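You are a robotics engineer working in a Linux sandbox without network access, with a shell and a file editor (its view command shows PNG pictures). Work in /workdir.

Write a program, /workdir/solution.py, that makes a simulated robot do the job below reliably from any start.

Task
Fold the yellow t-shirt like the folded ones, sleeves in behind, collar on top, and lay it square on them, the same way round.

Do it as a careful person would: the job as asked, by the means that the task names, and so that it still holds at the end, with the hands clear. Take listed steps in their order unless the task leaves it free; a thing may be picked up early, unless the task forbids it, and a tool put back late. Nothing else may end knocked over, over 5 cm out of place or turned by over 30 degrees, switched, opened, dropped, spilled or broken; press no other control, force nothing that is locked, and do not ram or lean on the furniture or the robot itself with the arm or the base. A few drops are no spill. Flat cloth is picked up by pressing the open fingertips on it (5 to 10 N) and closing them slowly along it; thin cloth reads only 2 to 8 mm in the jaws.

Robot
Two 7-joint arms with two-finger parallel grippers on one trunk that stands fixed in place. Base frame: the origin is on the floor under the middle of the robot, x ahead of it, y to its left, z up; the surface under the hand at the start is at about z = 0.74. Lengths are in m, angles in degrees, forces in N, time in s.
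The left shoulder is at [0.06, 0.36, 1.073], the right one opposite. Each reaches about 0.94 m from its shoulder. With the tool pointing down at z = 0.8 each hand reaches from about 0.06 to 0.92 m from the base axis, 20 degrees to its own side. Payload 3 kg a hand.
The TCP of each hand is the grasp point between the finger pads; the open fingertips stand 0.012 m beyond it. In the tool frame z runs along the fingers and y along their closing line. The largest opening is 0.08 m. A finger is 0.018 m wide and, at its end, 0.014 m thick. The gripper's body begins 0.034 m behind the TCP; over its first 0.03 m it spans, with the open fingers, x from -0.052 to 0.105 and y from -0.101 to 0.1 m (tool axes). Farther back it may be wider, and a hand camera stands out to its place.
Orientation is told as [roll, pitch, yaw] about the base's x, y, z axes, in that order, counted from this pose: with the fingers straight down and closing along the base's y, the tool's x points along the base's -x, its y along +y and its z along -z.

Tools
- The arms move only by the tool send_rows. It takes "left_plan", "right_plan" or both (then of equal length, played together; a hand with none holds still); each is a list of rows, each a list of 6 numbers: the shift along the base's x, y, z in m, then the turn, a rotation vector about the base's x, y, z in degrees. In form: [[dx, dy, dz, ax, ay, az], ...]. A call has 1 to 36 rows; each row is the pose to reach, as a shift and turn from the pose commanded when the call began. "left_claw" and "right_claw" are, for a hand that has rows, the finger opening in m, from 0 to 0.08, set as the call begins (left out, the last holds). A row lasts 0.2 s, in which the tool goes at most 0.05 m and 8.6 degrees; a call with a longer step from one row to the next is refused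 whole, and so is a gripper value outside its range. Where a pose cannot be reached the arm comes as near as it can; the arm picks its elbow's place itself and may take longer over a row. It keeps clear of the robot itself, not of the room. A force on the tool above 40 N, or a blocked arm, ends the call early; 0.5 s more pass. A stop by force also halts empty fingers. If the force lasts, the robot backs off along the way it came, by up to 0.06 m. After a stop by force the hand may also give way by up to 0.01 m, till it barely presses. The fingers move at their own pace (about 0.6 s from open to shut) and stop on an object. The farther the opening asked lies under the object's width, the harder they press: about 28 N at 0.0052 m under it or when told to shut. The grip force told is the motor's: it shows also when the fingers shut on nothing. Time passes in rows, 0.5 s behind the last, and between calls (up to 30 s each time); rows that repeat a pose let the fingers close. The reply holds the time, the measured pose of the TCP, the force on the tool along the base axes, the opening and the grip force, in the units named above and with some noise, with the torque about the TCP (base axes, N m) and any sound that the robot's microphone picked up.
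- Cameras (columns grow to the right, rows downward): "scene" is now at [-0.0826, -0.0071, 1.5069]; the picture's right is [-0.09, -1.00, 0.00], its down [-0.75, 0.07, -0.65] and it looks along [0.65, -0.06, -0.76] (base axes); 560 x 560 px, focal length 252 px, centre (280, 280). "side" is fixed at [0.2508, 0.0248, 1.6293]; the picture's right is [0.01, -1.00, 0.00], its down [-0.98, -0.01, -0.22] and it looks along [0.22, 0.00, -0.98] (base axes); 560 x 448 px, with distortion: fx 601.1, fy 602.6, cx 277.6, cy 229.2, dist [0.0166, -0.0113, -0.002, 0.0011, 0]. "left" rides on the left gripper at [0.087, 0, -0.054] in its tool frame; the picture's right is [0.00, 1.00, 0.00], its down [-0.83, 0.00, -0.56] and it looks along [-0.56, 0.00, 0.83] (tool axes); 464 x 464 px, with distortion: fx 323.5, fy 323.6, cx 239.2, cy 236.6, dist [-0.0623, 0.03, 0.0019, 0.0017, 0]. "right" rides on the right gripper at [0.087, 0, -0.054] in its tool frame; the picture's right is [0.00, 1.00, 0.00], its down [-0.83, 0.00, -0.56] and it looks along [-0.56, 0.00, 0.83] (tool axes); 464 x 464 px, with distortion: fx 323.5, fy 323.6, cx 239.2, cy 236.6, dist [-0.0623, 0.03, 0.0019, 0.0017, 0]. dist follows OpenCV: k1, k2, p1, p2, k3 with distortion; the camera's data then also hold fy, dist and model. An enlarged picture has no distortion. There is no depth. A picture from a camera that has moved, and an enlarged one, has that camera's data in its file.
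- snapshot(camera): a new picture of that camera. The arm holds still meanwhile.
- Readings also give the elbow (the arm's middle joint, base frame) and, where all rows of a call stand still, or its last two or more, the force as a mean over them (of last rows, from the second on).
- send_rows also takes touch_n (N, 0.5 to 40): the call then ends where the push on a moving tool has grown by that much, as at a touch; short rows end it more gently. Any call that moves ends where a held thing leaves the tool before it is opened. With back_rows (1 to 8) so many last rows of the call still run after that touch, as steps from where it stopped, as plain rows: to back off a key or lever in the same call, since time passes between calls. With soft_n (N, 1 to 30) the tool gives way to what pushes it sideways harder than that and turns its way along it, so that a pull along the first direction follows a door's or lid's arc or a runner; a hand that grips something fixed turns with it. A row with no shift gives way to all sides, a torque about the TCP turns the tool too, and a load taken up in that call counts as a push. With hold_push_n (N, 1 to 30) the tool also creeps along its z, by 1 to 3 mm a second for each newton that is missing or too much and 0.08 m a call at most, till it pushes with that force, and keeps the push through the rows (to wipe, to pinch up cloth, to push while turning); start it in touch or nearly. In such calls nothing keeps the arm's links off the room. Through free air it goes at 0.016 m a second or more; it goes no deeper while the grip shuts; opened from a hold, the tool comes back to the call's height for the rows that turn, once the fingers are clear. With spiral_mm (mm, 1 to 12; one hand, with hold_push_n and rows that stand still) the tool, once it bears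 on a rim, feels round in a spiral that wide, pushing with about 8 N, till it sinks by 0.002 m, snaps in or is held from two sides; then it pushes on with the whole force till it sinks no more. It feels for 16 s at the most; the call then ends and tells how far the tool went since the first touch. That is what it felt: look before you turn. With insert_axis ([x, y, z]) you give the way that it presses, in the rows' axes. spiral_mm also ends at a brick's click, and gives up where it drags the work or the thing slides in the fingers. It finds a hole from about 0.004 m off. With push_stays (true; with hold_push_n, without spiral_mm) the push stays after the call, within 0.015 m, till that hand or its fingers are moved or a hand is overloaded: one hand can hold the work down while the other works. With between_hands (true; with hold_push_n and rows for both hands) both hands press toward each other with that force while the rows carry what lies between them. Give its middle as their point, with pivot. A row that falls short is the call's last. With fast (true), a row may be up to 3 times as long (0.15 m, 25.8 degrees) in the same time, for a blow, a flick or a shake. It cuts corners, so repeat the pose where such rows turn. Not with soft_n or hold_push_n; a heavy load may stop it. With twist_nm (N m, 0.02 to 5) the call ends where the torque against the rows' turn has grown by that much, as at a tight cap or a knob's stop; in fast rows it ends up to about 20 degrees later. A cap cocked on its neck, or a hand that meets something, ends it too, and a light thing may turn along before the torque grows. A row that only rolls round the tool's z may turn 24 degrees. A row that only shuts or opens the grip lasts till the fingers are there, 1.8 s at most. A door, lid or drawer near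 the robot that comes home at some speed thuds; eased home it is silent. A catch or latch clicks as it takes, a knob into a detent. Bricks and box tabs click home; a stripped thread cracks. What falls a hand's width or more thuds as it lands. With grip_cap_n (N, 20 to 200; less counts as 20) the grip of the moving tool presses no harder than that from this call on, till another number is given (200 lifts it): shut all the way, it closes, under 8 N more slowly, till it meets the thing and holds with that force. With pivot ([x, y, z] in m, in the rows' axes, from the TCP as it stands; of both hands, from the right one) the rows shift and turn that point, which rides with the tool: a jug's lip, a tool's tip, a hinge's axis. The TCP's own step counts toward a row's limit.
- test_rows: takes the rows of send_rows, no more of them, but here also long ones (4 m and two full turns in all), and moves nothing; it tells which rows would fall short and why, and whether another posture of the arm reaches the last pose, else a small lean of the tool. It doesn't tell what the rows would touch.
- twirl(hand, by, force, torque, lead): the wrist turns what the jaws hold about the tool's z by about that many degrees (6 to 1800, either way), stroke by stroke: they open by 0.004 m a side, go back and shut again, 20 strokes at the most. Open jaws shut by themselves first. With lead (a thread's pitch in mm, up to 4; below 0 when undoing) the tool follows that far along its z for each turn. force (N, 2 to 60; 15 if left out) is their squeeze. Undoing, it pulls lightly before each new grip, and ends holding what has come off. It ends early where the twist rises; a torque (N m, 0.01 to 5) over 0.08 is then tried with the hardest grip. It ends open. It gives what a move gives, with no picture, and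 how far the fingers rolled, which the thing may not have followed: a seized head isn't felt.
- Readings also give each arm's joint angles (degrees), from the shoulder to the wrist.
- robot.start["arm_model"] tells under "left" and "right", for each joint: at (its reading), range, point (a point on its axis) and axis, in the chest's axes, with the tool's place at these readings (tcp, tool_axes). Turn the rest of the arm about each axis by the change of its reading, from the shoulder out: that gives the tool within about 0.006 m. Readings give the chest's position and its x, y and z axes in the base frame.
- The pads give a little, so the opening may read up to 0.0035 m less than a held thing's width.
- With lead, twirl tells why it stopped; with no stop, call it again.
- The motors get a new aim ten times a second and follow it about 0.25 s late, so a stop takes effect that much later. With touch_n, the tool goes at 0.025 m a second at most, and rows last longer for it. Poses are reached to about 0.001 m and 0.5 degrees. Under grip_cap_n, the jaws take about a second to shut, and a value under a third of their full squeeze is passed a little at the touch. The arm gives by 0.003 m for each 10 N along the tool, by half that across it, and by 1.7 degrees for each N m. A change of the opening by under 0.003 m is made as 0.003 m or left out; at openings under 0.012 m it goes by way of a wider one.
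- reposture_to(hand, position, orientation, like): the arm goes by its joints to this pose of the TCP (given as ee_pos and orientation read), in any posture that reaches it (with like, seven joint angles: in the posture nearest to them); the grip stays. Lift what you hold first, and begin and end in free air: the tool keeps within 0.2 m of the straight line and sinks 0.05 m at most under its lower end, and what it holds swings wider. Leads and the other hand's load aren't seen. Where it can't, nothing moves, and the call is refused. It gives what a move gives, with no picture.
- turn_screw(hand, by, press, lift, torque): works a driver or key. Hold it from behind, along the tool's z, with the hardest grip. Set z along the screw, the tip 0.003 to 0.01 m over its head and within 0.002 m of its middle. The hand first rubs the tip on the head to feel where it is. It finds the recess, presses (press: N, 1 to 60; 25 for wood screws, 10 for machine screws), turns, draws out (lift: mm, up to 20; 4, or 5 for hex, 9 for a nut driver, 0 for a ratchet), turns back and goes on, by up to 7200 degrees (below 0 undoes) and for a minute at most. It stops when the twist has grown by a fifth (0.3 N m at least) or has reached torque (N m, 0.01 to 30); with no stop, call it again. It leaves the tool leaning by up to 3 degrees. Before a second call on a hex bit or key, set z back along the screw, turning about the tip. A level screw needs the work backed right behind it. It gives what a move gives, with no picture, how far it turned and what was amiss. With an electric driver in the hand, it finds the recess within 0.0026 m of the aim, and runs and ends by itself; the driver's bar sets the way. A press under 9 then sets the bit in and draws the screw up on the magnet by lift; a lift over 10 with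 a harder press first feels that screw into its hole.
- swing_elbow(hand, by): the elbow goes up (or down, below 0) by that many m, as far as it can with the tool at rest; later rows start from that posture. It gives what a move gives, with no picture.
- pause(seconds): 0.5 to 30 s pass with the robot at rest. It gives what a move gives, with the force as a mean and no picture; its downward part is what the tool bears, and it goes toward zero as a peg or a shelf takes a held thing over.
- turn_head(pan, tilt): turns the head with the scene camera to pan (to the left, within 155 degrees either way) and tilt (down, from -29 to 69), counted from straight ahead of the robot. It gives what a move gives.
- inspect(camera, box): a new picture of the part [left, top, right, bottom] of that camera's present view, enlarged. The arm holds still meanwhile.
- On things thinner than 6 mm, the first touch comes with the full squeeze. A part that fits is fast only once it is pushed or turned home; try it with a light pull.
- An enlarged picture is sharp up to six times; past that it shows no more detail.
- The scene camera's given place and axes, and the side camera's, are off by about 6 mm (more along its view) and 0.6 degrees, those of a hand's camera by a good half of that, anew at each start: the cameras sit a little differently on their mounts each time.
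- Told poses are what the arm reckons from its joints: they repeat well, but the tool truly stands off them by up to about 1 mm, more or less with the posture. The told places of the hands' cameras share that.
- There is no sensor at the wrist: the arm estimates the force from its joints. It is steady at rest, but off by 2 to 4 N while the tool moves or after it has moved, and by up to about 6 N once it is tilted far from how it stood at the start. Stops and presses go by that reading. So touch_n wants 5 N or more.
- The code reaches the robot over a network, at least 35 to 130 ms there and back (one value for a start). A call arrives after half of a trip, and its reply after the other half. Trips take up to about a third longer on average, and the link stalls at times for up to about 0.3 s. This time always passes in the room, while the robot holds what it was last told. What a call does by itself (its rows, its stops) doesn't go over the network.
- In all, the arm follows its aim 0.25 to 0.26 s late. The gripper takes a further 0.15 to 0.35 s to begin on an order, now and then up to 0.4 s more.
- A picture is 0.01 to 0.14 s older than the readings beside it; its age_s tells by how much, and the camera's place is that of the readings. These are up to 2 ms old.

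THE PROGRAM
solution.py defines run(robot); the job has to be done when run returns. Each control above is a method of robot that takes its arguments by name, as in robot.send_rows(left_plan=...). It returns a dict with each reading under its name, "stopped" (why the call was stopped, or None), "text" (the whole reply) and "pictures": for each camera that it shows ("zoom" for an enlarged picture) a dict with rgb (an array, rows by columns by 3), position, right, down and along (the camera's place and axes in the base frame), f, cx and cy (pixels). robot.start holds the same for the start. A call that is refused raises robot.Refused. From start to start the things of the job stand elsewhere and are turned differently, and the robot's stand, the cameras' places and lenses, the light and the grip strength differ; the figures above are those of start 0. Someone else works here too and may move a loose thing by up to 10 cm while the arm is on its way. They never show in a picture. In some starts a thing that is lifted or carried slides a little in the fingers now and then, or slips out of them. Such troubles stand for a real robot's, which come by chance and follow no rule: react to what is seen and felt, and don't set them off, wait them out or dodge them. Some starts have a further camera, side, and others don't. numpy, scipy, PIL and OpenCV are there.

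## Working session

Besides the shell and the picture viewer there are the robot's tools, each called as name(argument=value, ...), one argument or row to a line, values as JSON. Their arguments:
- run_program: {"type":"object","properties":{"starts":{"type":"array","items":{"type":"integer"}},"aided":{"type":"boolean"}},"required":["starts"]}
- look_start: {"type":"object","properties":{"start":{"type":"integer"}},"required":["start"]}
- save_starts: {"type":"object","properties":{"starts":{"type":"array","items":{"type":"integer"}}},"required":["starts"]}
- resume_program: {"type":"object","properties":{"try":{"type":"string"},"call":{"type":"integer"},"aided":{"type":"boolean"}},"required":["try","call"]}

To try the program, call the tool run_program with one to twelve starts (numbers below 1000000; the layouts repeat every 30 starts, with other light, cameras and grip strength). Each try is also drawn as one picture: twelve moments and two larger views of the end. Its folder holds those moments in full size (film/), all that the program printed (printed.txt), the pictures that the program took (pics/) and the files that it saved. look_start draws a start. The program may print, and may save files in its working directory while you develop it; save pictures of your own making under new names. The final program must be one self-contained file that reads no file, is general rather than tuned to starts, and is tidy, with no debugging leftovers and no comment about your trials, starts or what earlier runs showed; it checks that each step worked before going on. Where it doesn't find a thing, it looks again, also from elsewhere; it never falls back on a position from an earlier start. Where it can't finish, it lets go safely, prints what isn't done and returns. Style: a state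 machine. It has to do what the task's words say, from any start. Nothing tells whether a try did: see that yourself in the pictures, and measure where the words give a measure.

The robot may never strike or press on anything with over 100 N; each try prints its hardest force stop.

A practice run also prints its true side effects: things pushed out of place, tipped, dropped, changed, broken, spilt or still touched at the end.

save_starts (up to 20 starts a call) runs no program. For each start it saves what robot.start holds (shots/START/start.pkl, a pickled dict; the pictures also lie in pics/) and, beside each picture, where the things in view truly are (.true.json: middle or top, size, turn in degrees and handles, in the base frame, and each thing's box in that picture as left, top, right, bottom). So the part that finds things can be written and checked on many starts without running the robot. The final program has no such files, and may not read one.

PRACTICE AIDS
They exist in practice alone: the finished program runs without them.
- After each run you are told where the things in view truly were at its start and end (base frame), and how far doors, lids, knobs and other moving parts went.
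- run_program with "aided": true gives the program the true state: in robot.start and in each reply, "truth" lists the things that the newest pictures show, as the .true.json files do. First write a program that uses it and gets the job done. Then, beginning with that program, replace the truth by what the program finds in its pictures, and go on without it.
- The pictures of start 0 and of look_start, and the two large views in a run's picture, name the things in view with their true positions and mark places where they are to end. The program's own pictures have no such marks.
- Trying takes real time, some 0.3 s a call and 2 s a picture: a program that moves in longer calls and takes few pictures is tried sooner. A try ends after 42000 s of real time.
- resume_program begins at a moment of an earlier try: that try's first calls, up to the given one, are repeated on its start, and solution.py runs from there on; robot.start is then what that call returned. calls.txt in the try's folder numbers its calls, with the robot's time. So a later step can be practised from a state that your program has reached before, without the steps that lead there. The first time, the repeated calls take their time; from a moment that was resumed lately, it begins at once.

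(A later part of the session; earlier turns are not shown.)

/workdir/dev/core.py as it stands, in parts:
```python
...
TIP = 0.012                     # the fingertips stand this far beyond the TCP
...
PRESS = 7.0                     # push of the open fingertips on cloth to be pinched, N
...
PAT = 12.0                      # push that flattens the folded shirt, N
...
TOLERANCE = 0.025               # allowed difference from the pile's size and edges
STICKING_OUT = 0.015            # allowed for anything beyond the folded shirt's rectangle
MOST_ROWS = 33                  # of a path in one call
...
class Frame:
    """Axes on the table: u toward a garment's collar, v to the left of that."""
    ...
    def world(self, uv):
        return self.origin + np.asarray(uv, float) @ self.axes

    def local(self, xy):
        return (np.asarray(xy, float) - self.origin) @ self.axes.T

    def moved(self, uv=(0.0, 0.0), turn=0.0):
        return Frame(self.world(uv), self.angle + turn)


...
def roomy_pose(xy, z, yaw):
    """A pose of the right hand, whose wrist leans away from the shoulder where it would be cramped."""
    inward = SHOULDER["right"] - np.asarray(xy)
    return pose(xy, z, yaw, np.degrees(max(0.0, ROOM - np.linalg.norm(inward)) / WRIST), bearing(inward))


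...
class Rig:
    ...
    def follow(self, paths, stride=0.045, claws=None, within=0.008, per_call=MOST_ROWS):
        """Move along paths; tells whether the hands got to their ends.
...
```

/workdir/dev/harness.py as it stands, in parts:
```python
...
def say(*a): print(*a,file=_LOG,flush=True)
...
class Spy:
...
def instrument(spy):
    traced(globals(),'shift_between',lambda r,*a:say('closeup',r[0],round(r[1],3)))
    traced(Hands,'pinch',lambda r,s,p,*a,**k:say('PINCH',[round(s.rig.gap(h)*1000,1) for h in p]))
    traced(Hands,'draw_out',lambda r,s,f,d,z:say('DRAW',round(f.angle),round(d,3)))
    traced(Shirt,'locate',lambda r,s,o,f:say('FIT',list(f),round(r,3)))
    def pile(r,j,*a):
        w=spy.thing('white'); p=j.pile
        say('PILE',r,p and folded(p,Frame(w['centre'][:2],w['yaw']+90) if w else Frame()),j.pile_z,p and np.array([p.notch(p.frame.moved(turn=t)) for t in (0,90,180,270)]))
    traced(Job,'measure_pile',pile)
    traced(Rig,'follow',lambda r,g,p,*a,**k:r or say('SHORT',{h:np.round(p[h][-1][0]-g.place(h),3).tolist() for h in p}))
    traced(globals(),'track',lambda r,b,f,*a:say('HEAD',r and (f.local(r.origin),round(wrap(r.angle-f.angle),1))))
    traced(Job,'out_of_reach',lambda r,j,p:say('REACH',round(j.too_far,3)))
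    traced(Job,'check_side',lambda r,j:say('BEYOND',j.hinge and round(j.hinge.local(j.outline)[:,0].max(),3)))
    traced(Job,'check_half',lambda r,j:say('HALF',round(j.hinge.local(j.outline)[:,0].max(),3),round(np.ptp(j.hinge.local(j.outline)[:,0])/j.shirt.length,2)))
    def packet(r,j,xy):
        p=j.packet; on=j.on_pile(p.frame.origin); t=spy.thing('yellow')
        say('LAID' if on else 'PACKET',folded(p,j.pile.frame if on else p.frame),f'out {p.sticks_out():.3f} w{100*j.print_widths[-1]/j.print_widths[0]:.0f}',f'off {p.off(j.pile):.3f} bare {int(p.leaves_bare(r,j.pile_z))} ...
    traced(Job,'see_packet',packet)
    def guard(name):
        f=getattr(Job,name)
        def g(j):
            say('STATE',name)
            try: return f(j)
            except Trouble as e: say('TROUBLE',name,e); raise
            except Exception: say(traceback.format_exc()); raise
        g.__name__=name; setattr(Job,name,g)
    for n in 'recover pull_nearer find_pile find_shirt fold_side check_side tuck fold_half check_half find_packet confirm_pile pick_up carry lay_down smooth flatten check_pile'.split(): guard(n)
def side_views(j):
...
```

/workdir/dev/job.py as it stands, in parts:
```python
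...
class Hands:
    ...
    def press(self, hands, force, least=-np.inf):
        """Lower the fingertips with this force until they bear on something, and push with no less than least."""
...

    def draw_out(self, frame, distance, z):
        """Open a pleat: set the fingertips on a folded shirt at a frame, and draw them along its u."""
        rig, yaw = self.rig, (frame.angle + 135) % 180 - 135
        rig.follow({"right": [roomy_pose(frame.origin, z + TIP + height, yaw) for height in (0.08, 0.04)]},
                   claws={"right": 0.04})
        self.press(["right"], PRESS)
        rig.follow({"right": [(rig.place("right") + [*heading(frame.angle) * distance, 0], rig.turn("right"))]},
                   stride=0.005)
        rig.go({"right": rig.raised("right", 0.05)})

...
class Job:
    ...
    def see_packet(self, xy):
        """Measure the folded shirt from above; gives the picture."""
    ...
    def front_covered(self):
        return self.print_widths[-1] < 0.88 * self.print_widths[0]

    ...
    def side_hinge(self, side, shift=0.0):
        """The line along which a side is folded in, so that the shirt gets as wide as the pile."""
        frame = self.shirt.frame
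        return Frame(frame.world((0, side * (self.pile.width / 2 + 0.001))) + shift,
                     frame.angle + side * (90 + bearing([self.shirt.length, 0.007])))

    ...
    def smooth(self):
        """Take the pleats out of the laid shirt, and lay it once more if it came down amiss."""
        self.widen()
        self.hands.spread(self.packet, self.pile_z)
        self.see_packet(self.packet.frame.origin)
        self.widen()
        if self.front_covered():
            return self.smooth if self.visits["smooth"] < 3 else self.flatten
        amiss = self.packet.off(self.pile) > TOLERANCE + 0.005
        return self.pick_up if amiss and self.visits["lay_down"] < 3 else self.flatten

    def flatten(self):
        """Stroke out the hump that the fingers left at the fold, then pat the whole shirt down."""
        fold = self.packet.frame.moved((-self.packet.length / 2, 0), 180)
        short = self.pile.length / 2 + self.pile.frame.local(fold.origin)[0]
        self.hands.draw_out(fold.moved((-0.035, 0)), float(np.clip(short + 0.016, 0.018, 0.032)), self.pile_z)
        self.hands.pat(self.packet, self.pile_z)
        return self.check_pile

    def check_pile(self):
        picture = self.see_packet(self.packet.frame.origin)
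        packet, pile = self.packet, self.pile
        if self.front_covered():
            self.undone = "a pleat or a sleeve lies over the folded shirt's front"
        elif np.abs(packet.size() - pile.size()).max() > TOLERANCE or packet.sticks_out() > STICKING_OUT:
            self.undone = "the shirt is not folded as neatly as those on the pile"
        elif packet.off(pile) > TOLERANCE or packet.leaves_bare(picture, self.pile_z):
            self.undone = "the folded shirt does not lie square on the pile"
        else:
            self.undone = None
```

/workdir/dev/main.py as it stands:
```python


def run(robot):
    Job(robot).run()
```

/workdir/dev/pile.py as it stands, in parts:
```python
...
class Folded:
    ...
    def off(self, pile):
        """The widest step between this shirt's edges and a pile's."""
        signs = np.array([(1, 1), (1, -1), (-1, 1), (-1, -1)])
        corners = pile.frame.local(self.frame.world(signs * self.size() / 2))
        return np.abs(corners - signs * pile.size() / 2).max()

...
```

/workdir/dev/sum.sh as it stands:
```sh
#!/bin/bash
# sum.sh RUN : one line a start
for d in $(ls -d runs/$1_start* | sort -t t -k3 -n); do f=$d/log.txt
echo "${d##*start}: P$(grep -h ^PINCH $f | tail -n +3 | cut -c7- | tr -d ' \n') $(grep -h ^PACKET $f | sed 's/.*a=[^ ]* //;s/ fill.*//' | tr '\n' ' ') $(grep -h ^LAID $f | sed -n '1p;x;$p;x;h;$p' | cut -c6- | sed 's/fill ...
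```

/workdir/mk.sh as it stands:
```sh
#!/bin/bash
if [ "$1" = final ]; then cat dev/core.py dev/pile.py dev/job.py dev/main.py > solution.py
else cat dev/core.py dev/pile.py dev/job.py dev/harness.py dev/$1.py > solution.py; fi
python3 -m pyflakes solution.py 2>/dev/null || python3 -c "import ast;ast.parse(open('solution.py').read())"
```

View /workdir/pics/m.png

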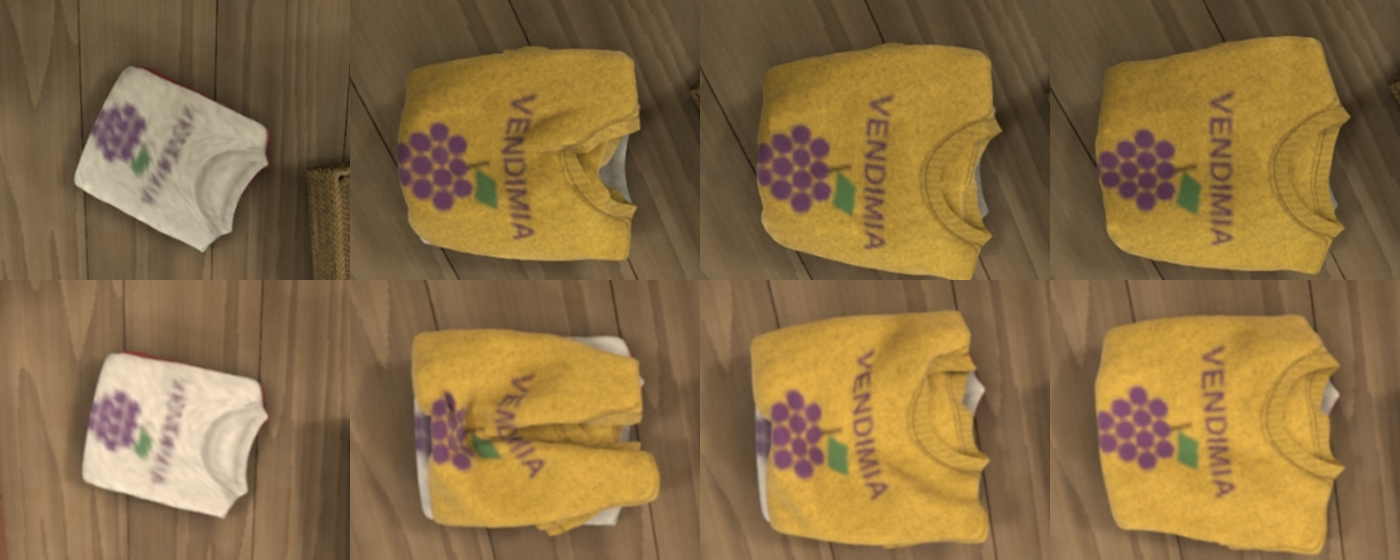

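```bash
cd /workdir && cp dev/core.py dev/core_058.bak && cp dev/job.py dev/job_058.bak && python3 - <<'E'
s=open('dev/job.py').read()
def rep(a,b):
    global s
    assert s.count(a)==1,a
    s=s.replace(a,b)
rep('''    def draw_out(self, frame, distance, z):
        """Open a pleat: set the fingertips on a folded shirt at a frame, and draw them along its u."""
        rig, yaw = self.rig, (frame.angle + 135) % 180 - 135
        rig.follow({"right": [roomy_pose(frame.origin, z + TIP + height, yaw) for height in (0.08, 0.04)]},
                   claws={"right": 0.04})
        self.press(["right"], PRESS)
''','''    def draw_out(self, frame, distance, z, firm=False):
        """Set the fingertips on a folded shirt at a frame, and draw them along its u.

        A light stroke opens a pleat; a firm one takes the shirt along.
        """
        rig, yaw = self.rig, (frame.angle + 135) % 180 - 135
        rig.follow({"right": [roomy_pose(frame.origin, z + TIP + height, yaw) for height in (0.08, 0.04)]},
                   claws={"right": 0.06 if firm else 0.04})
        self.press(["right"], PAT if firm else PRESS, PAT - 2 if firm else -np.inf)
''')
rep('''        return Frame(frame.world((0, side * (self.pile.width / 2 + 0.001))) + shift,''','''        return Frame(frame.world((0, side * self.pile.width / 2)) + shift,''')
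rep('''        """Take the pleats out of the laid shirt, and lay it once more if it came down amiss."""''','''        """Take the pleats out of the laid shirt, and lay it once more if it came down far amiss."""''')
rep('''        if self.front_covered():
            return self.smooth if self.visits["smooth"] < 3 else self.flatten
        amiss = self.packet.off(self.pile) > TOLERANCE + 0.005
        return self.pick_up if amiss and self.visits["lay_down"] < 3 else self.flatten
''','''        if self.front_covered():
            return self.smooth if self.visits["smooth"] < 3 else self.square_up
        amiss = self.packet.off(self.pile) > 2 * TOLERANCE
        return self.pick_up if amiss and self.visits["lay_down"] < 3 else self.square_up

    def square_up(self):
        """Stroke the shirt to its place: either half sideways or the whole toward the collar, the worst first."""
        packet, frame = self.packet, self.packet.frame
        strokes = [(-self.pile.frame.local(frame.origin)[0], frame.moved((0.06, 0)))]
        for end in (1, -1):
            aside = self.pile.frame.local(frame.world((end * packet.length / 2, 0)))[1]
            side = -np.sign(aside)
            strokes.append((abs(aside), frame.moved((end * 0.053, side * (packet.width / 2 - 0.03)), side * 90)))
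        error, spot = max(strokes, key=lambda stroke: stroke[0])
        if error < SQUARE or self.visits["square_up"] > 5:
            return self.flatten
        self.hands.draw_out(spot, min(1.6 * error, 0.035), self.pile_z, firm=True)
        self.see_packet(frame.origin)
        return self.square_up
''')
rep('''            self.undone = "the folded shirt does not lie square on the pile"
        else:''','''            self.undone = "the folded shirt does not lie square on the pile"
            return self.square_up if self.visits["check_pile"] < 2 else None
        else:''')
open('dev/job.py','w').write(s)
s=open('dev/core.py').read()
rep('''STICKING_OUT = 0.015 ''','''SQUARE = 0.011                  # an end of the laid shirt that is farther off than this is stroked to its place
STICKING_OUT = 0.015 ''')
open('dev/core.py','w').write(s)
s=open('dev/harness.py').read()
rep('smooth flatten check_pile','smooth square_up flatten check_pile')
rep("lambda r,s,f,d,z:say('DRAW',round(f.angle),round(d,3))","lambda r,s,f,d,z,firm=False:say('DRAW',round(f.angle),round(d,3),firm)")
open('dev/harness.py','w').write(s)
E
./mk.sh e11; cat dev/mock.py | head -70; timeout 500 python3 dev/mock.py | tail -5
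```

```text
"""Kinematic mock with synthetic pictures, only for catching coding errors."""
import sys,os,pickle,numpy as np,cv2
from scipy.spatial.transform import Rotation as Rot
os.makedirs('/tmp/mock',exist_ok=True); src=open('/workdir/solution.py').read(); os.chdir('/tmp/mock'); open('log.txt','w')
G={}; exec(src,G); Frame=G['Frame']
HALF=[(0,0.166),(0.265,0.167),(0.253,0.205),(0.346,0.2525),(0.413,0.14),(0.443,0.07),(0.453,0.055),(0.434,0.02)]
POLY=np.array(HALF+[(u,-v) for u,v in HALF[::-1]])
POLY=np.vstack([np.linspace(a,b,20) for a,b in zip(POLY,np.roll(POLY,-1,0))])
PK=np.array([(-.112,.09),(.1,.092),(.112,.05),(.1,.02),(.1,-.02),(.112,-.05),(.1,-.092),(-.112,-.09)])
class R:
    class Refused(Exception): pass
    def __init__(s,k=0,script={}):
        s.start=pickle.load(open(f'/workdir/shots/{k}/start.pkl','rb')); s.L={a:b for a,b in s.start.items() if a not in('pictures','truth')}
        s.F=Frame((0.31,0.03),-11); s.pile=Frame((0.46,-0.41),-18); s.stage=0; s.n=0; s.held=False; s.script=script; s.pinches=0
        s.start['truth']=[dict(name='yellow t-shirt',centre=[0.536,-0.012,0.74],own_corners=[[0,0,0]]*4,neck=[0,0,0],top_z=0,lies_open=1)]
    def reply(s): s.L['clock']+=1; return dict(s.L,stopped=None,text='clock: 0',pictures={})
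    def send_rows(s,**k):
        for h in ('left','right'):
            if h+'_plan' in k:
                P=np.array(k[h+'_plan'],float); assert 1<=len(P)<=36
                D=np.diff(np.vstack([np.zeros(6),P]),axis=0); assert np.linalg.norm(D[:,:3],axis=1).max()<=0.05
                Q=Rot.from_rotvec(np.vstack([np.zeros(3),P[:,3:]]),degrees=True); assert np.degrees((Q[1:]*Q[:-1].inv()).magnitude()).max()<8.6
                s.L[h+'_ee_pos']=(np.array(s.L[h+'_ee_pos'])+P[-1,:3]).tolist()
                s.L[h+'_orientation']=(Q[-1]*Rot.from_euler('xyz',s.L[h+'_orientation'],degrees=True)).as_euler('xyz',degrees=True).tolist()
                if h+'_claw' in k:
                    c=k[h+'_claw']; assert 0<=c<=0.08
                    if c==0:
                        s.pinches+=1; c=0 if s.pinches in s.script.get('miss',()) else (0.008 if s.stage>=3 else 0.003); s.held=True
                    elif s.held and 0<s.L[h+'_finger_gap']<0.01: s.stage=min(4,s.stage+1); s.held=False
                    s.L[h+'_finger_gap']=c; s.L[h+'_grip_force']=28 if k[h+'_claw']==0 else 0
        s.n+=1
        if s.n in s.script: s.script[s.n](s)
        return s.reply()
    def test_rows(s,**k): return dict(text='every row is in reach',stopped=None)
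    def swing_elbow(s,**k): return s.reply()
    def turn_head(s,**k): return s.reply()
    def reposture_to(s,hand,position,orientation,like=None):
        s.L[hand+'_ee_pos']=list(position); s.L[hand+'_orientation']=list(orientation); return s.reply()
    def render(s,p):
        n=p['rgb'].shape[0]; im=np.zeros((n,n,3),'u1'); im[:]=(120,95,65)
        P=POLY.copy()
        if s.stage>=1: P[:,1]=np.minimum(P[:,1],0.093)
        if s.stage>=2: P[:,1]=np.maximum(P[:,1],-0.093)
        Y=(s.F.world(P),0.745) if s.stage<3 else (s.F.moved((0.11,0),180).world(PK),0.752) if s.stage==3 else (s.pile.world(PK),0.794)
        for (o,z),c in (((s.pile.world(PK),0.772),(190,185,175)),(Y,(190,150,45))):
            u,v=G['project'](p,np.c_[o,np.full(len(o),z)]); cv2.fillPoly(im,[np.round(np.clip(np.c_[u,v],-3e4,3e4)*16).astype('i4')],c,cv2.LINE_AA,4)
        if s.stage>=3:
            f=s.pile if s.stage==4 else s.F.moved((0.11,0),180); o=f.world([(-.1,.03),(-.03,.03),(-.03,-.03),(-.1,-.03)])
            u,v=G['project'](p,np.c_[o,np.full(4,Y[1])]); cv2.fillPoly(im,[np.round(np.c_[u,v]).astype('i4')],(90,50,90))
        return dict(p,rgb=im)
    def snapshot(s,camera):
        p=dict(s.start['pictures'][camera])
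        for k in ('position','right','down','along'): p[k]=np.array(p[k],float)
        if camera!='scene':
            T=Rot.from_euler('xyz',s.L[camera+'_orientation'],degrees=True)
            p.update(position=s.L[camera+'_ee_pos']+T.apply([-0.087,0,0.054]),right=T.apply([0,1,0]),down=T.apply([.829,0,.559]),along=T.apply([.559,0,-.829]))
        return dict(pictures={camera:s.render(p)},text='',stopped=None)
    def inspect(s,camera,box):
        p=dict(s.start['pictures'][camera]); k=560/(box[2]-box[0])
        p.update(f=p['f']*k,cx=(p['cx']-box[0])*k,cy=(p['cy']-box[1])*k); p.pop('fy',None)
        return dict(pictures={'zoom':s.render(p)},text='',stopped=None)
if __name__=='__main__':
    G['run'](R(script=eval(sys.argv[1]) if len(sys.argv)>1 else {})); os.system("grep -v '^#\\|^TRUTH\\|^closeup' log.txt | cut -c1-150 | sed 's/^STATE /> /' | tr '\\n' ' '; grep -c '^#' log.txt")
> find_pile PILE True d=[ 0.46 -0.41] a=-18.0 0.226x0.184 fill 0.99 0.7720263639213639 [0.011 0.001 0.    0.   ] > find_shirt > fold_side REACH -0.13 PINCH [3.0, 3.0] > check_side FIT [] 0.743 FIT [1] 0.988 BEYOND 0.001 > fold_side REACH -0.23 PINCH [3.0, 3.0] > check_side FIT [1] 0.651 FIT [1, -1] 0.986 BEYOND 0.003 > fold_half REACH -0.033 PINCH [3.0, 3.0] > check_half FIT [1, -1] 0.41 HALF 0.019 0.5 > find_packet PACKET d=[0. 0.] a=0.0 0.225x0.183 fill 0.99 out 0.001 w100  top 0 > confirm_pile PILE True d=[ 0.46 -0.41] a=-18.0 0.226x0.184 fill 0.99 0.7720267194989932 [0.011 0.    0.    0.   ] > pick_up PINCH [8.0] > carry HEAD (array([0., 0.]), 0.0) > lay_down LAID d=[-0.  0.] a=-0.1 0.225x0.183 fill 0.99 out 0.001 w100 off 0.001 bare 0 top 0 > smooth LAID d=[-0.  0.] a=0.1 0.225x0.183 fill 0.99 out 0.001 w100 off 0.001 bare 0 top 0 > square_up > flatten DRAW 162 0.018 False > check_pile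 LAID d=[-0. -0.] a=0.1 0.225x0.184 fill 0.99 out 0.001 w100 off 0.001 bare 0 top 0 150
The shirt lies folded on the pile.
```

```bash
cd /workdir && sed -i 's/^SQUARE = 0.011 /SQUARE = -0.01 /' solution.py && timeout 500 python3 dev/mock.py | tail -2 | sed 's/.*> lay_down//' | cut -c1-900; ./mk.sh e11; grep -n "^SQUARE" solution.py
```

```text
 LAID d=[-0.  0.] a=-0.1 0.225x0.183 fill 0.99 out 0.001 w100 off 0.001 bare 0 top 0 > smooth LAID d=[-0.  0.] a=0.1 0.225x0.183 fill 0.99 out 0.001 w100 off 0.001 bare 0 top 0 > square_up DRAW -108 0.0 True LAID d=[-0. -0.] a=0.1 0.225x0.184 fill 0.99 out 0.001 w100 off 0.001 bare 0 top 0 > square_up DRAW 72 0.001 True LAID d=[-0.  0.] a=-0.0 0.225x0.183 fill 0.99 out 0.001 w100 off 0.001 bare 0 top 0 > square_up DRAW -108 0.0 True LAID d=[-0. -0.] a=0.1 0.225x0.183 fill 0.99 out 0.001 w100 off 0.001 bare 0 top 0 > square_up DRAW 72 0.0 True LAID d=[-0.  0.] a=0.0 0.225x0.183 fill 0.99 out 0.001 w100 off 0.001 bare 0 top 0 > square_up DRAW -108 0.001 True LAID d=[-0. -0.] a=-0.1 0.225x0.183 fill 0.99 out 0.001 w100 off 0.001 bare 0 top 0 > square_up > flatten DRAW 162 0.018 False > check_pile LAID d=[-0.  0.] a=-0.1 0.225x0.183 fill 0.99 out 0.001 w100 off 0.001 bare 0 top 0 190
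The shirt lies folded on the pile.
38:SQUARE = 0.011                  # an end of the laid shirt that is farther off than this is stroked to its place
```

run_program(
  starts=[310,311,312,313,314,315,316,317,318,319,330,331],
)

```text
start 310: the program ran to its end; ended at 219 s after 148 calls; force stops 0; side effects: none; picture: runs/062_start310/film.png
truly, at the start (base frame, m): yellow t-shirt middle [0.543, -0.038, 0.742], its own corners (two of the hem, then the upper outer ends) [[0.287, -0.163, 0.742], [0.343, 0.166, 0.742], [0.699, 0.191, 0.743], [0.613, -0.306, 0.743]], the middle of its top edge [0.743, -0.072, 0.742], 100% lying open; folded white t-shirt middle [0.457, -0.482, 0.771], turned -66.0 degrees; folded red t-shirt middle [0.465, -0.475, 0.75], turned -69.0 degrees
truly, at the end (base frame, m): yellow t-shirt middle [0.443, -0.484, 0.793], its own corners (two of the hem, then the upper outer ends) [[0.495, -0.413, 0.799], [0.54, -0.474, 0.793], [0.451, -0.421, 0.803], [0.397, -0.416, 0.789]], the middle of its top edge [0.542, -0.445, 0.784], 27% lying open; folded white t-shirt middle [0.457, -0.482, 0.771], turned -66.0 degrees; folded red t-shirt middle [0.465, -0.475, 0.75], turned -69.0 degrees
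The shirt lies folded on the pile.

start 311: the simulator could not run this start; take another

start 312: the program ran to its end; ended at 231 s after 151 calls; force stops 0; side effects: none; picture: runs/062_start312/film.png
truly, at the start (base frame, m): yellow t-shirt middle [0.566, 0.069, 0.742], its own corners (two of the hem, then the upper outer ends) [[0.313, -0.062, 0.742], [0.361, 0.268, 0.742], [0.717, 0.302, 0.743], [0.643, -0.197, 0.743]], the middle of its top edge [0.767, 0.039, 0.742], 100% lying open; folded white t-shirt middle [0.543, -0.373, 0.771], turned -61.0 degrees; folded red t-shirt middle [0.549, -0.368, 0.75], turned -64.0 degrees
truly, at the end (base frame, m): yellow t-shirt middle [0.524, -0.38, 0.794], its own corners (two of the hem, then the upper outer ends) [[0.599, -0.32, 0.792], [0.605, -0.359, 0.797], [0.542, -0.311, 0.805], [0.463, -0.347, 0.79]], the middle of its top edge [0.615, -0.322, 0.783], 26% lying open; folded white t-shirt middle [0.543, -0.373, 0.771], turned -61.0 degrees; folded red t-shirt middle [0.549, -0.368, 0.75], turned -64.0 degrees
The shirt lies folded on the pile.

start 313: the program ran to its end; ended at 224 s after 153 calls; force stops 0; side effects: none; picture: runs/062_start313/film.png
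truly, at the start (base frame, m): yellow t-shirt middle [0.561, -0.004, 0.742], its own corners (two of the hem, then the upper outer ends) [[0.336, -0.179, 0.742], [0.324, 0.154, 0.742], [0.667, 0.253, 0.743], [0.685, -0.251, 0.743]], the middle of its top edge [0.764, 0.004, 0.742], 100% lying open; folded white t-shirt middle [0.448, -0.564, 0.771], turned -67.0 degrees; folded red t-shirt middle [0.455, -0.557, 0.75], turned -69.0 degrees
truly, at the end (base frame, m): yellow t-shirt middle [0.434, -0.569, 0.793], its own corners (two of the hem, then the upper outer ends) [[0.511, -0.507, 0.797], [0.533, -0.55, 0.792], [0.453, -0.512, 0.805], [0.381, -0.527, 0.791]], the middle of its top edge [0.531, -0.517, 0.796], 27% lying open; folded white t-shirt middle [0.448, -0.564, 0.771], turned -67.0 degrees; folded red t-shirt middle [0.455, -0.557, 0.75], turned -69.0 degrees
The shirt lies folded on the pile.

start 314: the program ran to its end; ended at 241 s after 158 calls; force stops 0; side effects: none; picture: runs/062_start314/film.png
truly, at the start (base frame, m): yellow t-shirt middle [0.489, -0.097, 0.742], its own corners (two of the hem, then the upper outer ends) [[0.25, -0.252, 0.742], [0.266, 0.08, 0.742], [0.616, 0.149, 0.743], [0.592, -0.355, 0.743]], the middle of its top edge [0.692, -0.107, 0.742], 100% lying open; folded white t-shirt middle [0.441, -0.578, 0.771], turned -105.0 degrees; folded red t-shirt middle [0.451, -0.577, 0.75], turned -108.0 degrees
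truly, at the end (base frame, m): yellow t-shirt middle [0.423, -0.574, 0.794], its own corners (two of the hem, then the upper outer ends) [[0.504, -0.582, 0.784], [0.49, -0.645, 0.793], [0.409, -0.65, 0.791], [0.436, -0.479, 0.79]], the middle of its top edge [0.53, -0.609, 0.783], 29% lying open; folded white t-shirt middle [0.441, -0.578, 0.771], turned -105.0 degrees; folded red t-shirt middle [0.451, -0.577, 0.75], turned -108.0 degrees
The shirt lies folded on the pile.

start 315: the program ran to its end; ended at 238 s after 156 calls; force stops 0; side effects: none; picture: runs/062_start315/film.png
truly, at the start (base frame, m): yellow t-shirt middle [0.531, -0.028, 0.742], its own corners (two of the hem, then the upper outer ends) [[0.294, -0.186, 0.742], [0.305, 0.146, 0.742], [0.655, 0.22, 0.743], [0.637, -0.284, 0.743]], the middle of its top edge [0.734, -0.035, 0.742], 100% lying open; folded white t-shirt middle [0.451, -0.521, 0.771], turned -73.0 degrees; folded red t-shirt middle [0.46, -0.509, 0.75], turned -76.0 degrees
truly, at the end (base frame, m): yellow t-shirt middle [0.432, -0.518, 0.794], its own corners (two of the hem, then the upper outer ends) [[0.525, -0.497, 0.796], [0.527, -0.526, 0.798], [0.458, -0.448, 0.8], [0.385, -0.454, 0.791]], the middle of its top edge [0.537, -0.493, 0.788], 24% lying open; folded white t-shirt middle [0.451, -0.521, 0.771], turned -73.0 degrees; folded red t-shirt middle [0.46, -0.509, 0.75], turned -76.0 degrees
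The shirt lies folded on the pile.

start 316: the program ran to its end; ended at 264 s after 175 calls; force stops 0; side effects: none; picture: runs/062_start316/film.png
truly, at the start (base frame, m): yellow t-shirt middle [0.528, -0.042, 0.742], its own corners (two of the hem, then the upper outer ends) [[0.332, -0.249, 0.742], [0.269, 0.078, 0.742], [0.593, 0.228, 0.742], [0.689, -0.268, 0.743]], the middle of its top edge [0.727, -0.003, 0.742], 100% lying open; folded white t-shirt middle [0.495, -0.558, 0.771], turned -81.0 degrees; folded red t-shirt middle [0.506, -0.546, 0.75], turned -83.0 degrees
truly, at the end (base frame, m): yellow t-shirt middle [0.48, -0.552, 0.793], its own corners (two of the hem, then the upper outer ends) [[0.55, -0.521, 0.786], [0.567, -0.535, 0.788], [0.501, -0.487, 0.811], [0.438, -0.476, 0.794]], the middle of its top edge [0.599, -0.548, 0.783], 27% lying open; folded white t-shirt middle [0.496, -0.558, 0.771], turned -81.0 degrees; folded red t-shirt middle [0.506, -0.546, 0.75], turned -83.0 degrees
The shirt lies folded on the pile.

start 317: the program ran to its end; ended at 252 s after 162 calls; force stops 0; side effects: none; picture: runs/062_start317/film.png
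truly, at the start (base frame, m): yellow t-shirt middle [0.532, -0.066, 0.742], its own corners (two of the hem, then the upper outer ends) [[0.311, -0.246, 0.742], [0.291, 0.086, 0.742], [0.63, 0.193, 0.742], [0.662, -0.31, 0.743]], the middle of its top edge [0.735, -0.053, 0.742], 100% lying open; folded white t-shirt middle [0.554, -0.437, 0.771], turned -97.0 degrees; folded red t-shirt middle [0.564, -0.44, 0.75], turned -99.0 degrees
truly, at the end (base frame, m): yellow t-shirt middle [0.54, -0.434, 0.794], its own corners (two of the hem, then the upper outer ends) [[0.63, -0.419, 0.795], [0.628, -0.485, 0.793], [0.582, -0.394, 0.802], [0.516, -0.367, 0.788]], the middle of its top edge [0.649, -0.451, 0.789], 26% lying open; folded white t-shirt middle [0.554, -0.437, 0.771], turned -97.0 degrees; folded red t-shirt middle [0.564, -0.44, 0.75], turned -99.0 degrees
The shirt lies folded on the pile.

start 318: the program ran to its end; ended at 246 s after 156 calls; force stops 0; side effects: none; picture: runs/062_start318/film.png
truly, at the start (base frame, m): yellow t-shirt middle [0.562, 0.027, 0.742], its own corners (two of the hem, then the upper outer ends) [[0.32, -0.123, 0.742], [0.343, 0.209, 0.742], [0.694, 0.271, 0.743], [0.659, -0.233, 0.743]], the middle of its top edge [0.764, 0.013, 0.742], 100% lying open; folded white t-shirt middle [0.463, -0.47, 0.771], turned -74.0 degrees; folded red t-shirt middle [0.473, -0.458, 0.75], turned -77.0 degrees
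truly, at the end (base frame, m): yellow t-shirt middle [0.448, -0.469, 0.793], its own corners (two of the hem, then the upper outer ends) [[0.532, -0.441, 0.792], [0.546, -0.471, 0.788], [0.47, -0.415, 0.805], [0.416, -0.406, 0.795]], the middle of its top edge [0.553, -0.442, 0.784], 27% lying open; folded white t-shirt middle [0.463, -0.47, 0.771], turned -74.0 degrees; folded red t-shirt middle [0.473, -0.458, 0.75], turned -77.0 degrees
The shirt lies folded on the pile.

start 319: the program ran to its end; ended at 242 s after 158 calls; force stops 0; side effects: none; picture: runs/062_start319/film.png
truly, at the start (base frame, m): yellow t-shirt middle [0.568, -0.042, 0.742], its own corners (two of the hem, then the upper outer ends) [[0.345, -0.219, 0.742], [0.329, 0.114, 0.742], [0.671, 0.216, 0.743], [0.695, -0.288, 0.743]], the middle of its top edge [0.771, -0.032, 0.742], 100% lying open; folded white t-shirt middle [0.471, -0.521, 0.771], turned -78.0 degrees; folded red t-shirt middle [0.482, -0.509, 0.75], turned -81.0 degrees
truly, at the end (base frame, m): yellow t-shirt middle [0.454, -0.526, 0.793], its own corners (two of the hem, then the upper outer ends) [[0.537, -0.465, 0.793], [0.55, -0.548, 0.793], [0.486, -0.49, 0.798], [0.423, -0.441, 0.79]], the middle of its top edge [0.559, -0.513, 0.783], 28% lying open; folded white t-shirt middle [0.471, -0.521, 0.771], turned -79.0 degrees; folded red t-shirt middle [0.482, -0.509, 0.75], turned -81.0 degrees
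The shirt lies folded on the pile.

start 330: the program ran to its end; ended at 237 s after 148 calls; force stops 0; side effects: none; picture: runs/062_start330/film.png
truly, at the start (base frame, m): yellow t-shirt middle [0.536, -0.012, 0.742], its own corners (two of the hem, then the upper outer ends) [[0.277, -0.13, 0.742], [0.341, 0.196, 0.742], [0.698, 0.213, 0.743], [0.6, -0.282, 0.743]], the middle of its top edge [0.735, -0.051, 0.742], 100% lying open; folded white t-shirt middle [0.462, -0.406, 0.771], turned -108.0 degrees; folded red t-shirt middle [0.471, -0.405, 0.75], turned -110.0 degrees
truly, at the end (base frame, m): yellow t-shirt middle [0.455, -0.401, 0.794], its own corners (two of the hem, then the upper outer ends) [[0.552, -0.424, 0.793], [0.529, -0.455, 0.798], [0.504, -0.356, 0.803], [0.458, -0.328, 0.792]], the middle of its top edge [0.556, -0.428, 0.794], 26% lying open; folded white t-shirt middle [0.462, -0.406, 0.771], turned -108.0 degrees; folded red t-shirt middle [0.471, -0.405, 0.75], turned -110.0 degrees
The shirt lies folded on the pile.

start 331: the program ran to its end; ended at 265 s after 169 calls; force stops 0; side effects: none; picture: runs/062_start331/film.png
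truly, at the start (base frame, m): yellow t-shirt middle [0.541, 0.019, 0.742], its own corners (two of the hem, then the upper outer ends) [[0.317, -0.157, 0.742], [0.302, 0.176, 0.742], [0.645, 0.277, 0.743], [0.667, -0.228, 0.743]], the middle of its top edge [0.744, 0.028, 0.742], 100% lying open; folded white t-shirt middle [0.465, -0.525, 0.771], turned -57.0 degrees; folded red t-shirt middle [0.47, -0.52, 0.75], turned -60.0 degrees
truly, at the end (base frame, m): yellow t-shirt middle [0.453, -0.53, 0.793], its own corners (two of the hem, then the upper outer ends) [[0.524, -0.475, 0.796], [0.539, -0.498, 0.794], [0.456, -0.455, 0.796], [0.455, -0.562, 0.792]], the middle of its top edge [0.545, -0.478, 0.783], 25% lying open; folded white t-shirt middle [0.465, -0.525, 0.771], turned -57.0 degrees; folded red t-shirt middle [0.47, -0.52, 0.75], turned -60.0 degrees
The shirt lies folded on the pile.
```

```bash
cd /workdir; dev/sum.sh 062; ls -la runs/062_start311 runs/062_start311/pics | tail -12; tail -n 14 runs/062_start311/log.txt | cut -c1-220; ls -la --time-style=full-iso runs/058_start301/pics | tail -4; ls -la --time-style=full-iso runs/058_start30[02]/printed.txt runs/062_start3*/printed.txt; python3 dev/judge.py 062
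```

```text
310: P[3.5,2.8][10.1] 219x186 => d=[-001 002] a=2.5 203x182 w102 off 015 => d=[-001 001] a=2.4 205x187 w111 off 013 => d=[-005 001] a=0.8 215x186 w111 off 010 n3 
311: P[2.2,2.6][8.8] 213x179 n0 
312: P[3.6,2.9][10.1] 227x181 => d=[-003 -003] a=3.2 211x173 w97 off 013 => d=[-004 001] a=3.8 213x182 w103 off 014 => d=[-007 0. ] a=1.2 221x181 w103 off 009 n3 
313: P[3.1,3.2][10.3] 227x188 => d=[-0. -001] a=3.5 210x184 w104 off 012 => d=[-002 001] a=4.3 210x186 w105 off 015 => d=[-004 -0. ] a=3.7 218x189 w107 off 012 n3 
314: P[3.0,2.8][10.0] 228x194 => d=[-001 008] a=2.5 217x177 w88 off 016 bare 1 => d=[ 001 -002] a=-1.7 222x195 w109 off 011 => d=[-003 -001] a=-2.2 230x198 w109 off 013 n4 
315: P[2.7,2.7][12.1] 221x166 => d=[-002 006] a=-0.1 211x164 w104 off 014 => d=[-002 003] a=-1.2 212x169 w107 off 011 => d=[-005 003] a=-1.6 215x171 w109 off 011 n4 
316: P[2.8,2.4][10.1] 233x180 => d=[001 012] a=5.1 212x166 w86 off 030 bare 1 => d=[003 004] a=2.1 219x182 w88 off 008 => d=[002 004] a=2.8 228x183 w97 off 010 n6 
317: P[3.0,2.7][9.0] 234x193 => d=[005 003] a=1.5 217x174 w90 off 011 => d=[ 002 -002] a=-0.5 213x179 w97 off 008 => d=[-001 -002] a=1.9 222x185 w101 off 007 n4 
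318: P[3.4,3.0][9.6] 223x184 => d=[003 007] a=1.4 209x181 w102 off 012 => d=[003 001] a=-0.1 212x189 w105 off 009 => d=[-001 003] a=-0.4 219x189 w105 off 007 n4 
319: P[3.1,2.7][10.9] 225x195 => d=[ 002 -005] a=-1.4 205x180 w95 off 013 => d=[ 003 -004] a=-0.9 212x197 w106 off 013 => d=[-007 -004] a=-1.1 223x195 w102 off 012 n4 
330: P[2.1,2.2][10.6] 214x183 => d=[005 005] a=1.2 199x176 w101 off 019 => d=[005 003] a=1.1 201x182 w105 off 018 => d=[-003 003] a=1.1 213x183 w107 off 011 n3 
331: P[1.9,2.5][9.5] 221x171 => d=[-001 -001] a=-2.1 211x167 w99 off 012 => d=[005 003] a=-1.0 219x172 w105 off 010 => d=[-001 001] a=-2.8 221x174 w111 off 010 n5 
-rw-r--r-- 1 agent agent    278 Jan  1  1970 104_right.json
-rw-r--r-- 1 agent agent 297329 Jan  1  1970 104_right.png
-rw-r--r-- 1 agent agent    272 Jan  1  1970 106_right.json
-rw-r--r-- 1 agent agent 301503 Jan  1  1970 106_right.png
-rw-r--r-- 1 agent agent    276 Jan  1  1970 109_right.json
-rw-r--r-- 1 agent agent 299324 Jan  1  1970 109_right.png
-rw-r--r-- 1 agent agent    280 Jan  1  1970 111_right.json
-rw-r--r-- 1 agent agent 306093 Jan  1  1970 111_right.png
-rw-r--r-- 1 agent agent    201 Jan  1  1970 113_zoom.json
-rw-r--r-- 1 agent agent 492495 Jan  1  1970 113_zoom.png
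-rw-r--r-- 1 agent agent    273 Jan  1  1970 116_right.json
-rw-r--r-- 1 agent agent 296894 Jan  1  1970 116_right.png
PILE True d=[ 0.486 -0.548] a=-12.5 0.224x0.182 fill 0.95 0.7659774814590933 [0.011 0.    0.    0.   ]
#95 repo t=136.5 w=1603 | r [0.529,-0.3,1.03] [0,0,0] Fz=-0.8 gap=23.6 g=0 E=[0.08,-0.34,1.4] 
#96 inspect {'camera': 'scene', 'box': [306, 205, 421, 320]}
STATE pick_up
#97 send t=139.6 w=1609 right_=0.08 | r [0.493,-0.126,0.851] [0,0,90] Fz=0.1 gap=79.8 g=0 E=[0.21,-0.32,1.36] 
#98 snapshot {'camera': 'right'}
closeup [-0.001 -0.003] 0.985
#99 send t=140.9 w=1623 | r [0.491,-0.109,0.769] [0,0,90] Fz=0.3 gap=79.8 g=0 E=[0.27,-0.29,1.31] 
#100 send t=142.8 w=1685 hold_p=8.3 | r [0.491,-0.109,0.762] [0,0,90] Fz=6.3 gap=79.9 g=0 E=[0.28,-0.29,1.31] 
#101 send t=144.8 w=1760 hold_p=8.3 | r [0.491,-0.109,0.761] [0,0,90] Fz=7.8 gap=80.0 g=1 E=[0.28,-0.29,1.31] 
#102 send t=147.6 w=1876 hold_p=8.3 right_=0.0 | r [0.491,-0.109,0.762] [0,0,89] Fz=7.5 gap=8.8 g=37 E=[0.28,-0.29,1.31] 
PINCH [8.8]
#103 send t=150.1 w=1981 | r [0.402,-0.11,1.002] [0,0,90] Fz=-2.2 gap=8.7 g=37 E=[0.03,-0.33,1.4] 
STATE carry
-rw-r--r-- 1 agent agent    277 1970-01-01 00:00:00.000000000 +0000 117_right.json
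-rw-r--r-- 1 agent agent 268550 1970-01-01 00:00:00.000000000 +0000 117_right.png
-rw-r--r-- 1 agent agent    204 1970-01-01 00:00:00.000000000 +0000 124_zoom.json
-rw-r--r-- 1 agent agent 355552 1970-01-01 00:00:00.000000000 +0000 124_zoom.png
-rw-r--r-- 1 agent agent 60 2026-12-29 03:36:04.098781885 +0000 runs/058_start300/printed.txt
-rw-r--r-- 1 agent agent 60 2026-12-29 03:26:19.802760530 +0000 runs/058_start302/printed.txt
-rw-r--r-- 1 agent agent 35 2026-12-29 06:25:59.547154520 +0000 runs/062_start310/printed.txt
-rw-r--r-- 1 agent agent  0 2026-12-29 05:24:30.175922082 +0000 runs/062_start311/printed.txt
-rw-r--r-- 1 agent agent 35 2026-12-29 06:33:55.103171902 +0000 runs/062_start312/printed.txt
-rw-r--r-- 1 agent agent 35 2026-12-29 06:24:22.915150989 +0000 runs/062_start313/printed.txt
-rw-r--r-- 1 agent agent 35 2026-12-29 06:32:39.323169132 +0000 runs/062_start314/printed.txt
-rw-r--r-- 1 agent agent 35 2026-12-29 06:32:17.055168318 +0000 runs/062_start315/printed.txt
-rw-r--r-- 1 agent agent 35 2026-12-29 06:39:16.831183661 +0000 runs/062_start316/printed.txt
-rw-r--r-- 1 agent agent 35 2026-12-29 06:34:52.787174010 +0000 runs/062_start317/printed.txt
-rw-r--r-- 1 agent agent 35 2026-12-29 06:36:44.291178085 +0000 runs/062_start318/printed.txt
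-rw-r--r-- 1 agent agent 35 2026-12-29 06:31:38.239166899 +0000 runs/062_start319/printed.txt
-rw-r--r-- 1 agent agent 35 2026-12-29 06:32:58.279169825 +0000 runs/062_start330/printed.txt
-rw-r--r-- 1 agent agent 35 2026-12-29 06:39:59.831219883 +0000 runs/062_start331/printed.txt
310 size 216x186 pile 222x183 mid [-5.  1.] turn 0.6 corners 9 box [-2. -1. -5.  3.] out 2 The shirt li
311 not measured IndexError('list index out of range') 
312 size 222x180 pile 221x180 mid [-7.  0.] turn 1.3 corners 9 box [-10.   0.  -4.   1.] out 2 The shirt li
313 size 220x190 pile 224x183 mid [-4.  0.] turn 3.7 corners 12 box [-5. -4. -3.  8.] out 1 The shirt li
314 size 229x198 pile 224x182 mid [-3. -1.] turn -2.2 corners 14 box [ -6. -11.   1.   9.] out 1 The shirt li
315 size 215x171 pile 222x180 mid [-5.  3.] turn -1.6 corners 11 box [-3.  2. -7. -1.] out 3 The shirt li
316 size 232x185 pile 227x185 mid [2. 4.] turn 2.8 corners 10 box [-5.  4.  7.  7.] out 2 The shirt li
317 size 226x191 pile 228x187 mid [-0. -2.] turn 1.8 corners 7 box [-3. -4.  0.  1.] out 3 The shirt li
318 size 218x187 pile 222x181 mid [-1.  3.] turn -0.3 corners 6 box [ 0. -5. -2.  6.] out 4 The shirt li
319 size 222x194 pile 222x182 mid [-7. -4.] turn -1.2 corners 12 box [ -7. -14.  -4.   3.] out 3 The shirt li
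330 size 213x182 pile 222x182 mid [-3.  3.] turn 1.0 corners 9 box [-0.  2. -7.  4.] out 2 The shirt li
331 size 217x171 pile 218x178 mid [-1.  1.] turn -2.5 corners 10 box [-2. -0. -1. -2.] out 1 The shirt li
```

View /workdir/pics/m.png

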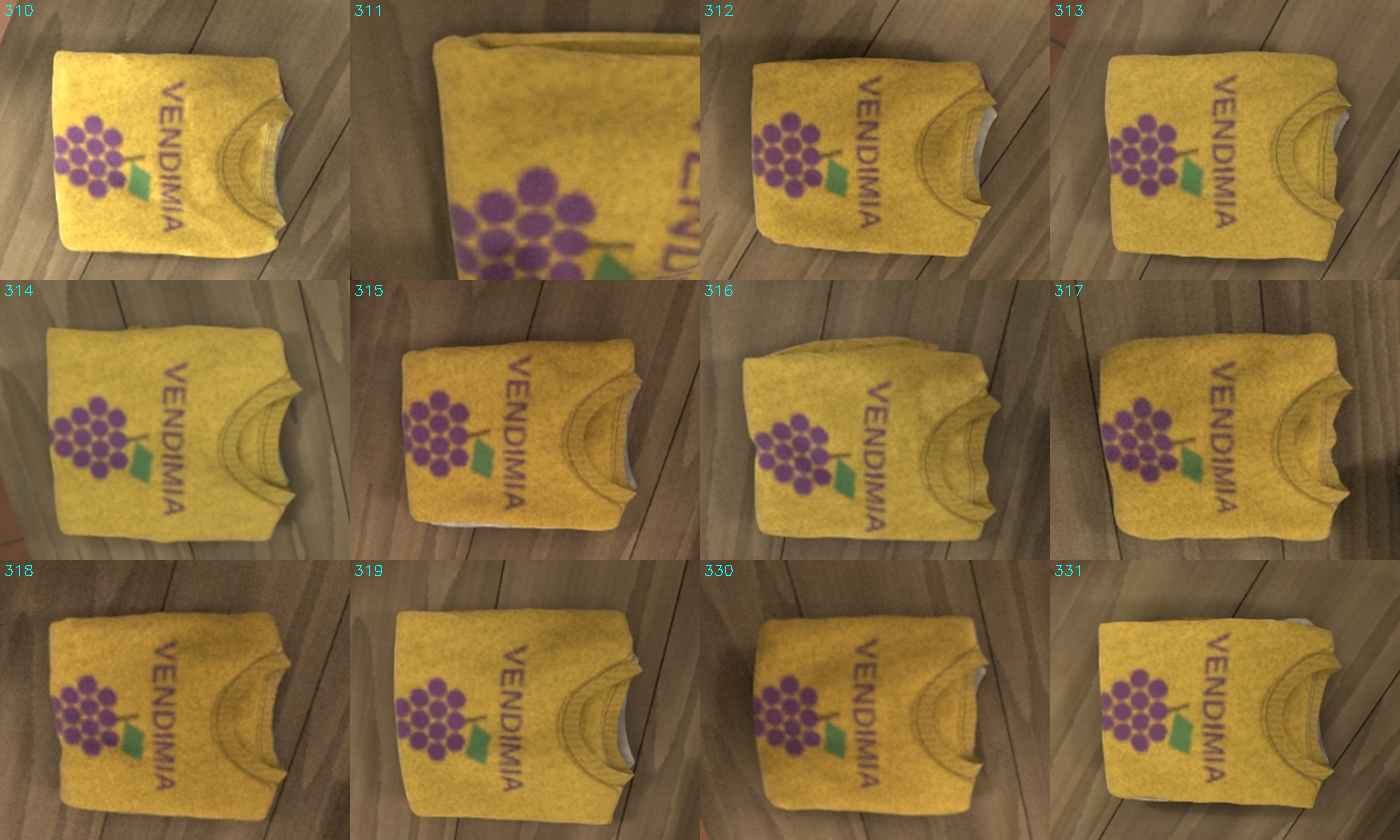

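```bash
cd /workdir && for d in runs/*_start*; do [ -f $d/calls.txt ] || echo "no calls: $d"; done; for r in 023 027 031 041 042 047 051 057 058 062; do f=$(ls runs/${r}_start*/solution.py | head -1); echo $r $(grep -h "^CARRY_BITE\|^FIRM_PRESS" $f | cut -c1-20); done; for r in 047 051 057 062; do echo "== $r"; for d in runs/${r}_start*; do awk '/^STATE carry/{c=1} c&&/^#/{match($0,/t=[0-9.]+/);t=substr($0,RSTART+2,RLENGTH-2);match($0,/w=[0-9]+/);w=substr($0,RSTART+2,RLENGTH-2); if(n==0){printf "%s: %.0f s/s ", FILENAME, (w-pw)/(t-pt); match($0,/gap=[0-9.]+ g=[0-9]+/); printf "%s\n", substr($0,RSTART,RLENGTH)} n++} /^#.* t=/&&!c{match($0,/t=[0-9.]+/);pt=substr($0,RSTART+2,RLENGTH-2);match($0,/w=[0-9]+/);pw=substr($0,RSTART+2,RLENGTH-2)}' $d/log.txt; done | sed 's/runs.*start//;s/.log.txt//' | tr '\n' ';'; echo; done; ls -la --time-style=full-iso runs/062_start311/ runs/058_start301/
```

```text
no calls: runs/026_start82
no calls: runs/058_start301
no calls: runs/062_start311
023 CARRY_BITE = 0.07
027 CARRY_BITE = 0.07
031 CARRY_BITE = 0.07
041 CARRY_BITE = 0.07
042 CARRY_BITE = 0.07
047 FIRM_PRESS = 8.0 CARRY_BITE = 0.07
051 FIRM_PRESS = 8.0 CARRY_BITE = 0.07
057 FIRM_PRESS = 8.0 CARRY_BITE = 0.08
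058 FIRM_PRESS = 8.0 CARRY_BITE = 0.08
062 FIRM_PRESS = 8.0 CARRY_BITE = 0.08
== 047
186: 35 s/s gap=7.9 g=8;187: 46 s/s gap=7.7 g=28;190: 41 s/s gap=6.0 g=17;195: 38 s/s gap=6.0 g=38;196: 39 s/s gap=6.5 g=10;198: 43 s/s gap=6.5 g=21;202: 37 s/s gap=7.5 g=9;210: 38 s/s gap=6.8 g=21;211: 39 s/s gap=7.9 g=15;212: 37 s/s gap=6.6 g=15;230: 41 s/s gap=6.4 g=17;254: 37 s/s gap=7.1 g=8;
== 051
213: 37 s/s gap=6.4 g=11;214: 33 s/s gap=6.1 g=15;215: 40 s/s gap=7.7 g=11;218: 37 s/s gap=7.9 g=17;219: 42 s/s gap=7.5 g=20;221: 36 s/s gap=6.8 g=23;222: 39 s/s gap=7.0 g=13;223: 39 s/s gap=6.5 g=16;227: 38 s/s gap=6.6 g=13;229: 34 s/s gap=6.1 g=11;231: 37 s/s gap=6.9 g=12;233: 45 s/s gap=7.6 g=17;
== 057
234: 42 s/s gap=8.6 g=20;235: 49 s/s gap=8.7 g=29;236: 38 s/s gap=7.8 g=16;237: 52 s/s gap=8.6 g=36;238: 47 s/s gap=8.7 g=19;239: 43 s/s gap=7.9 g=22;243: 50 s/s gap=8.5 g=42;251: 41 s/s gap=8.4 g=23;253: 46 s/s gap=9.7 g=29;257: 42 s/s gap=8.4 g=27;260: 47 s/s gap=6.5 g=27;284: 44 s/s gap=8.3 g=24;
== 062
310: 39 s/s gap=9.5 g=27;312: 89 s/s gap=9.0 g=28;313: 39 s/s gap=9.5 g=18;314: 58 s/s gap=9.0 g=30;315: 45 s/s gap=10.4 g=32;316: 40 s/s gap=7.0 g=22;317: 37 s/s gap=6.6 g=21;318: 45 s/s gap=9.0 g=28;319: 39 s/s gap=9.7 g=25;330: 42 s/s gap=9.1 g=24;331: 41 s/s gap=8.5 g=35;
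runs/058_start301/:
total 84
drwxr-xr-x   4 agent agent  4096 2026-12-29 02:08:31.390589903 +0000 .
drwxr-xr-x 272 agent agent 12288 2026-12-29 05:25:01.591020825 +0000 ..
drwxr-xr-x   2 agent agent  4096 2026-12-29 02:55:26.482484198 +0000 .link
drwxr-xr-x   2 agent agent  4096 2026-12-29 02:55:25.884963223 +0000 pics
-rw-r--r--   1 agent agent     0 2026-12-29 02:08:31.199673202 +0000 printed.txt
-rw-r--r--   1 agent agent 58190 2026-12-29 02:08:30.680698492 +0000 solution.py

runs/062_start311/:
total 104
drwxr-xr-x   4 agent agent  4096 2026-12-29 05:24:30.807019700 +0000 .
drwxr-xr-x 272 agent agent 12288 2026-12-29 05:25:01.591020825 +0000 ..
drwxr-xr-x   2 agent agent  4096 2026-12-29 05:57:32.119092115 +0000 .link
-rw-r--r--   1 agent agent 13627 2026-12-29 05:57:32.111092115 +0000 log.txt
drwxr-xr-x   2 agent agent  4096 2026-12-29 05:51:21.564294796 +0000 pics
-rw-r--r--   1 agent agent     0 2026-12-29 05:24:30.175922082 +0000 printed.txt
-rw-r--r--   1 agent agent 64908 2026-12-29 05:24:29.562772848 +0000 solution.py
```

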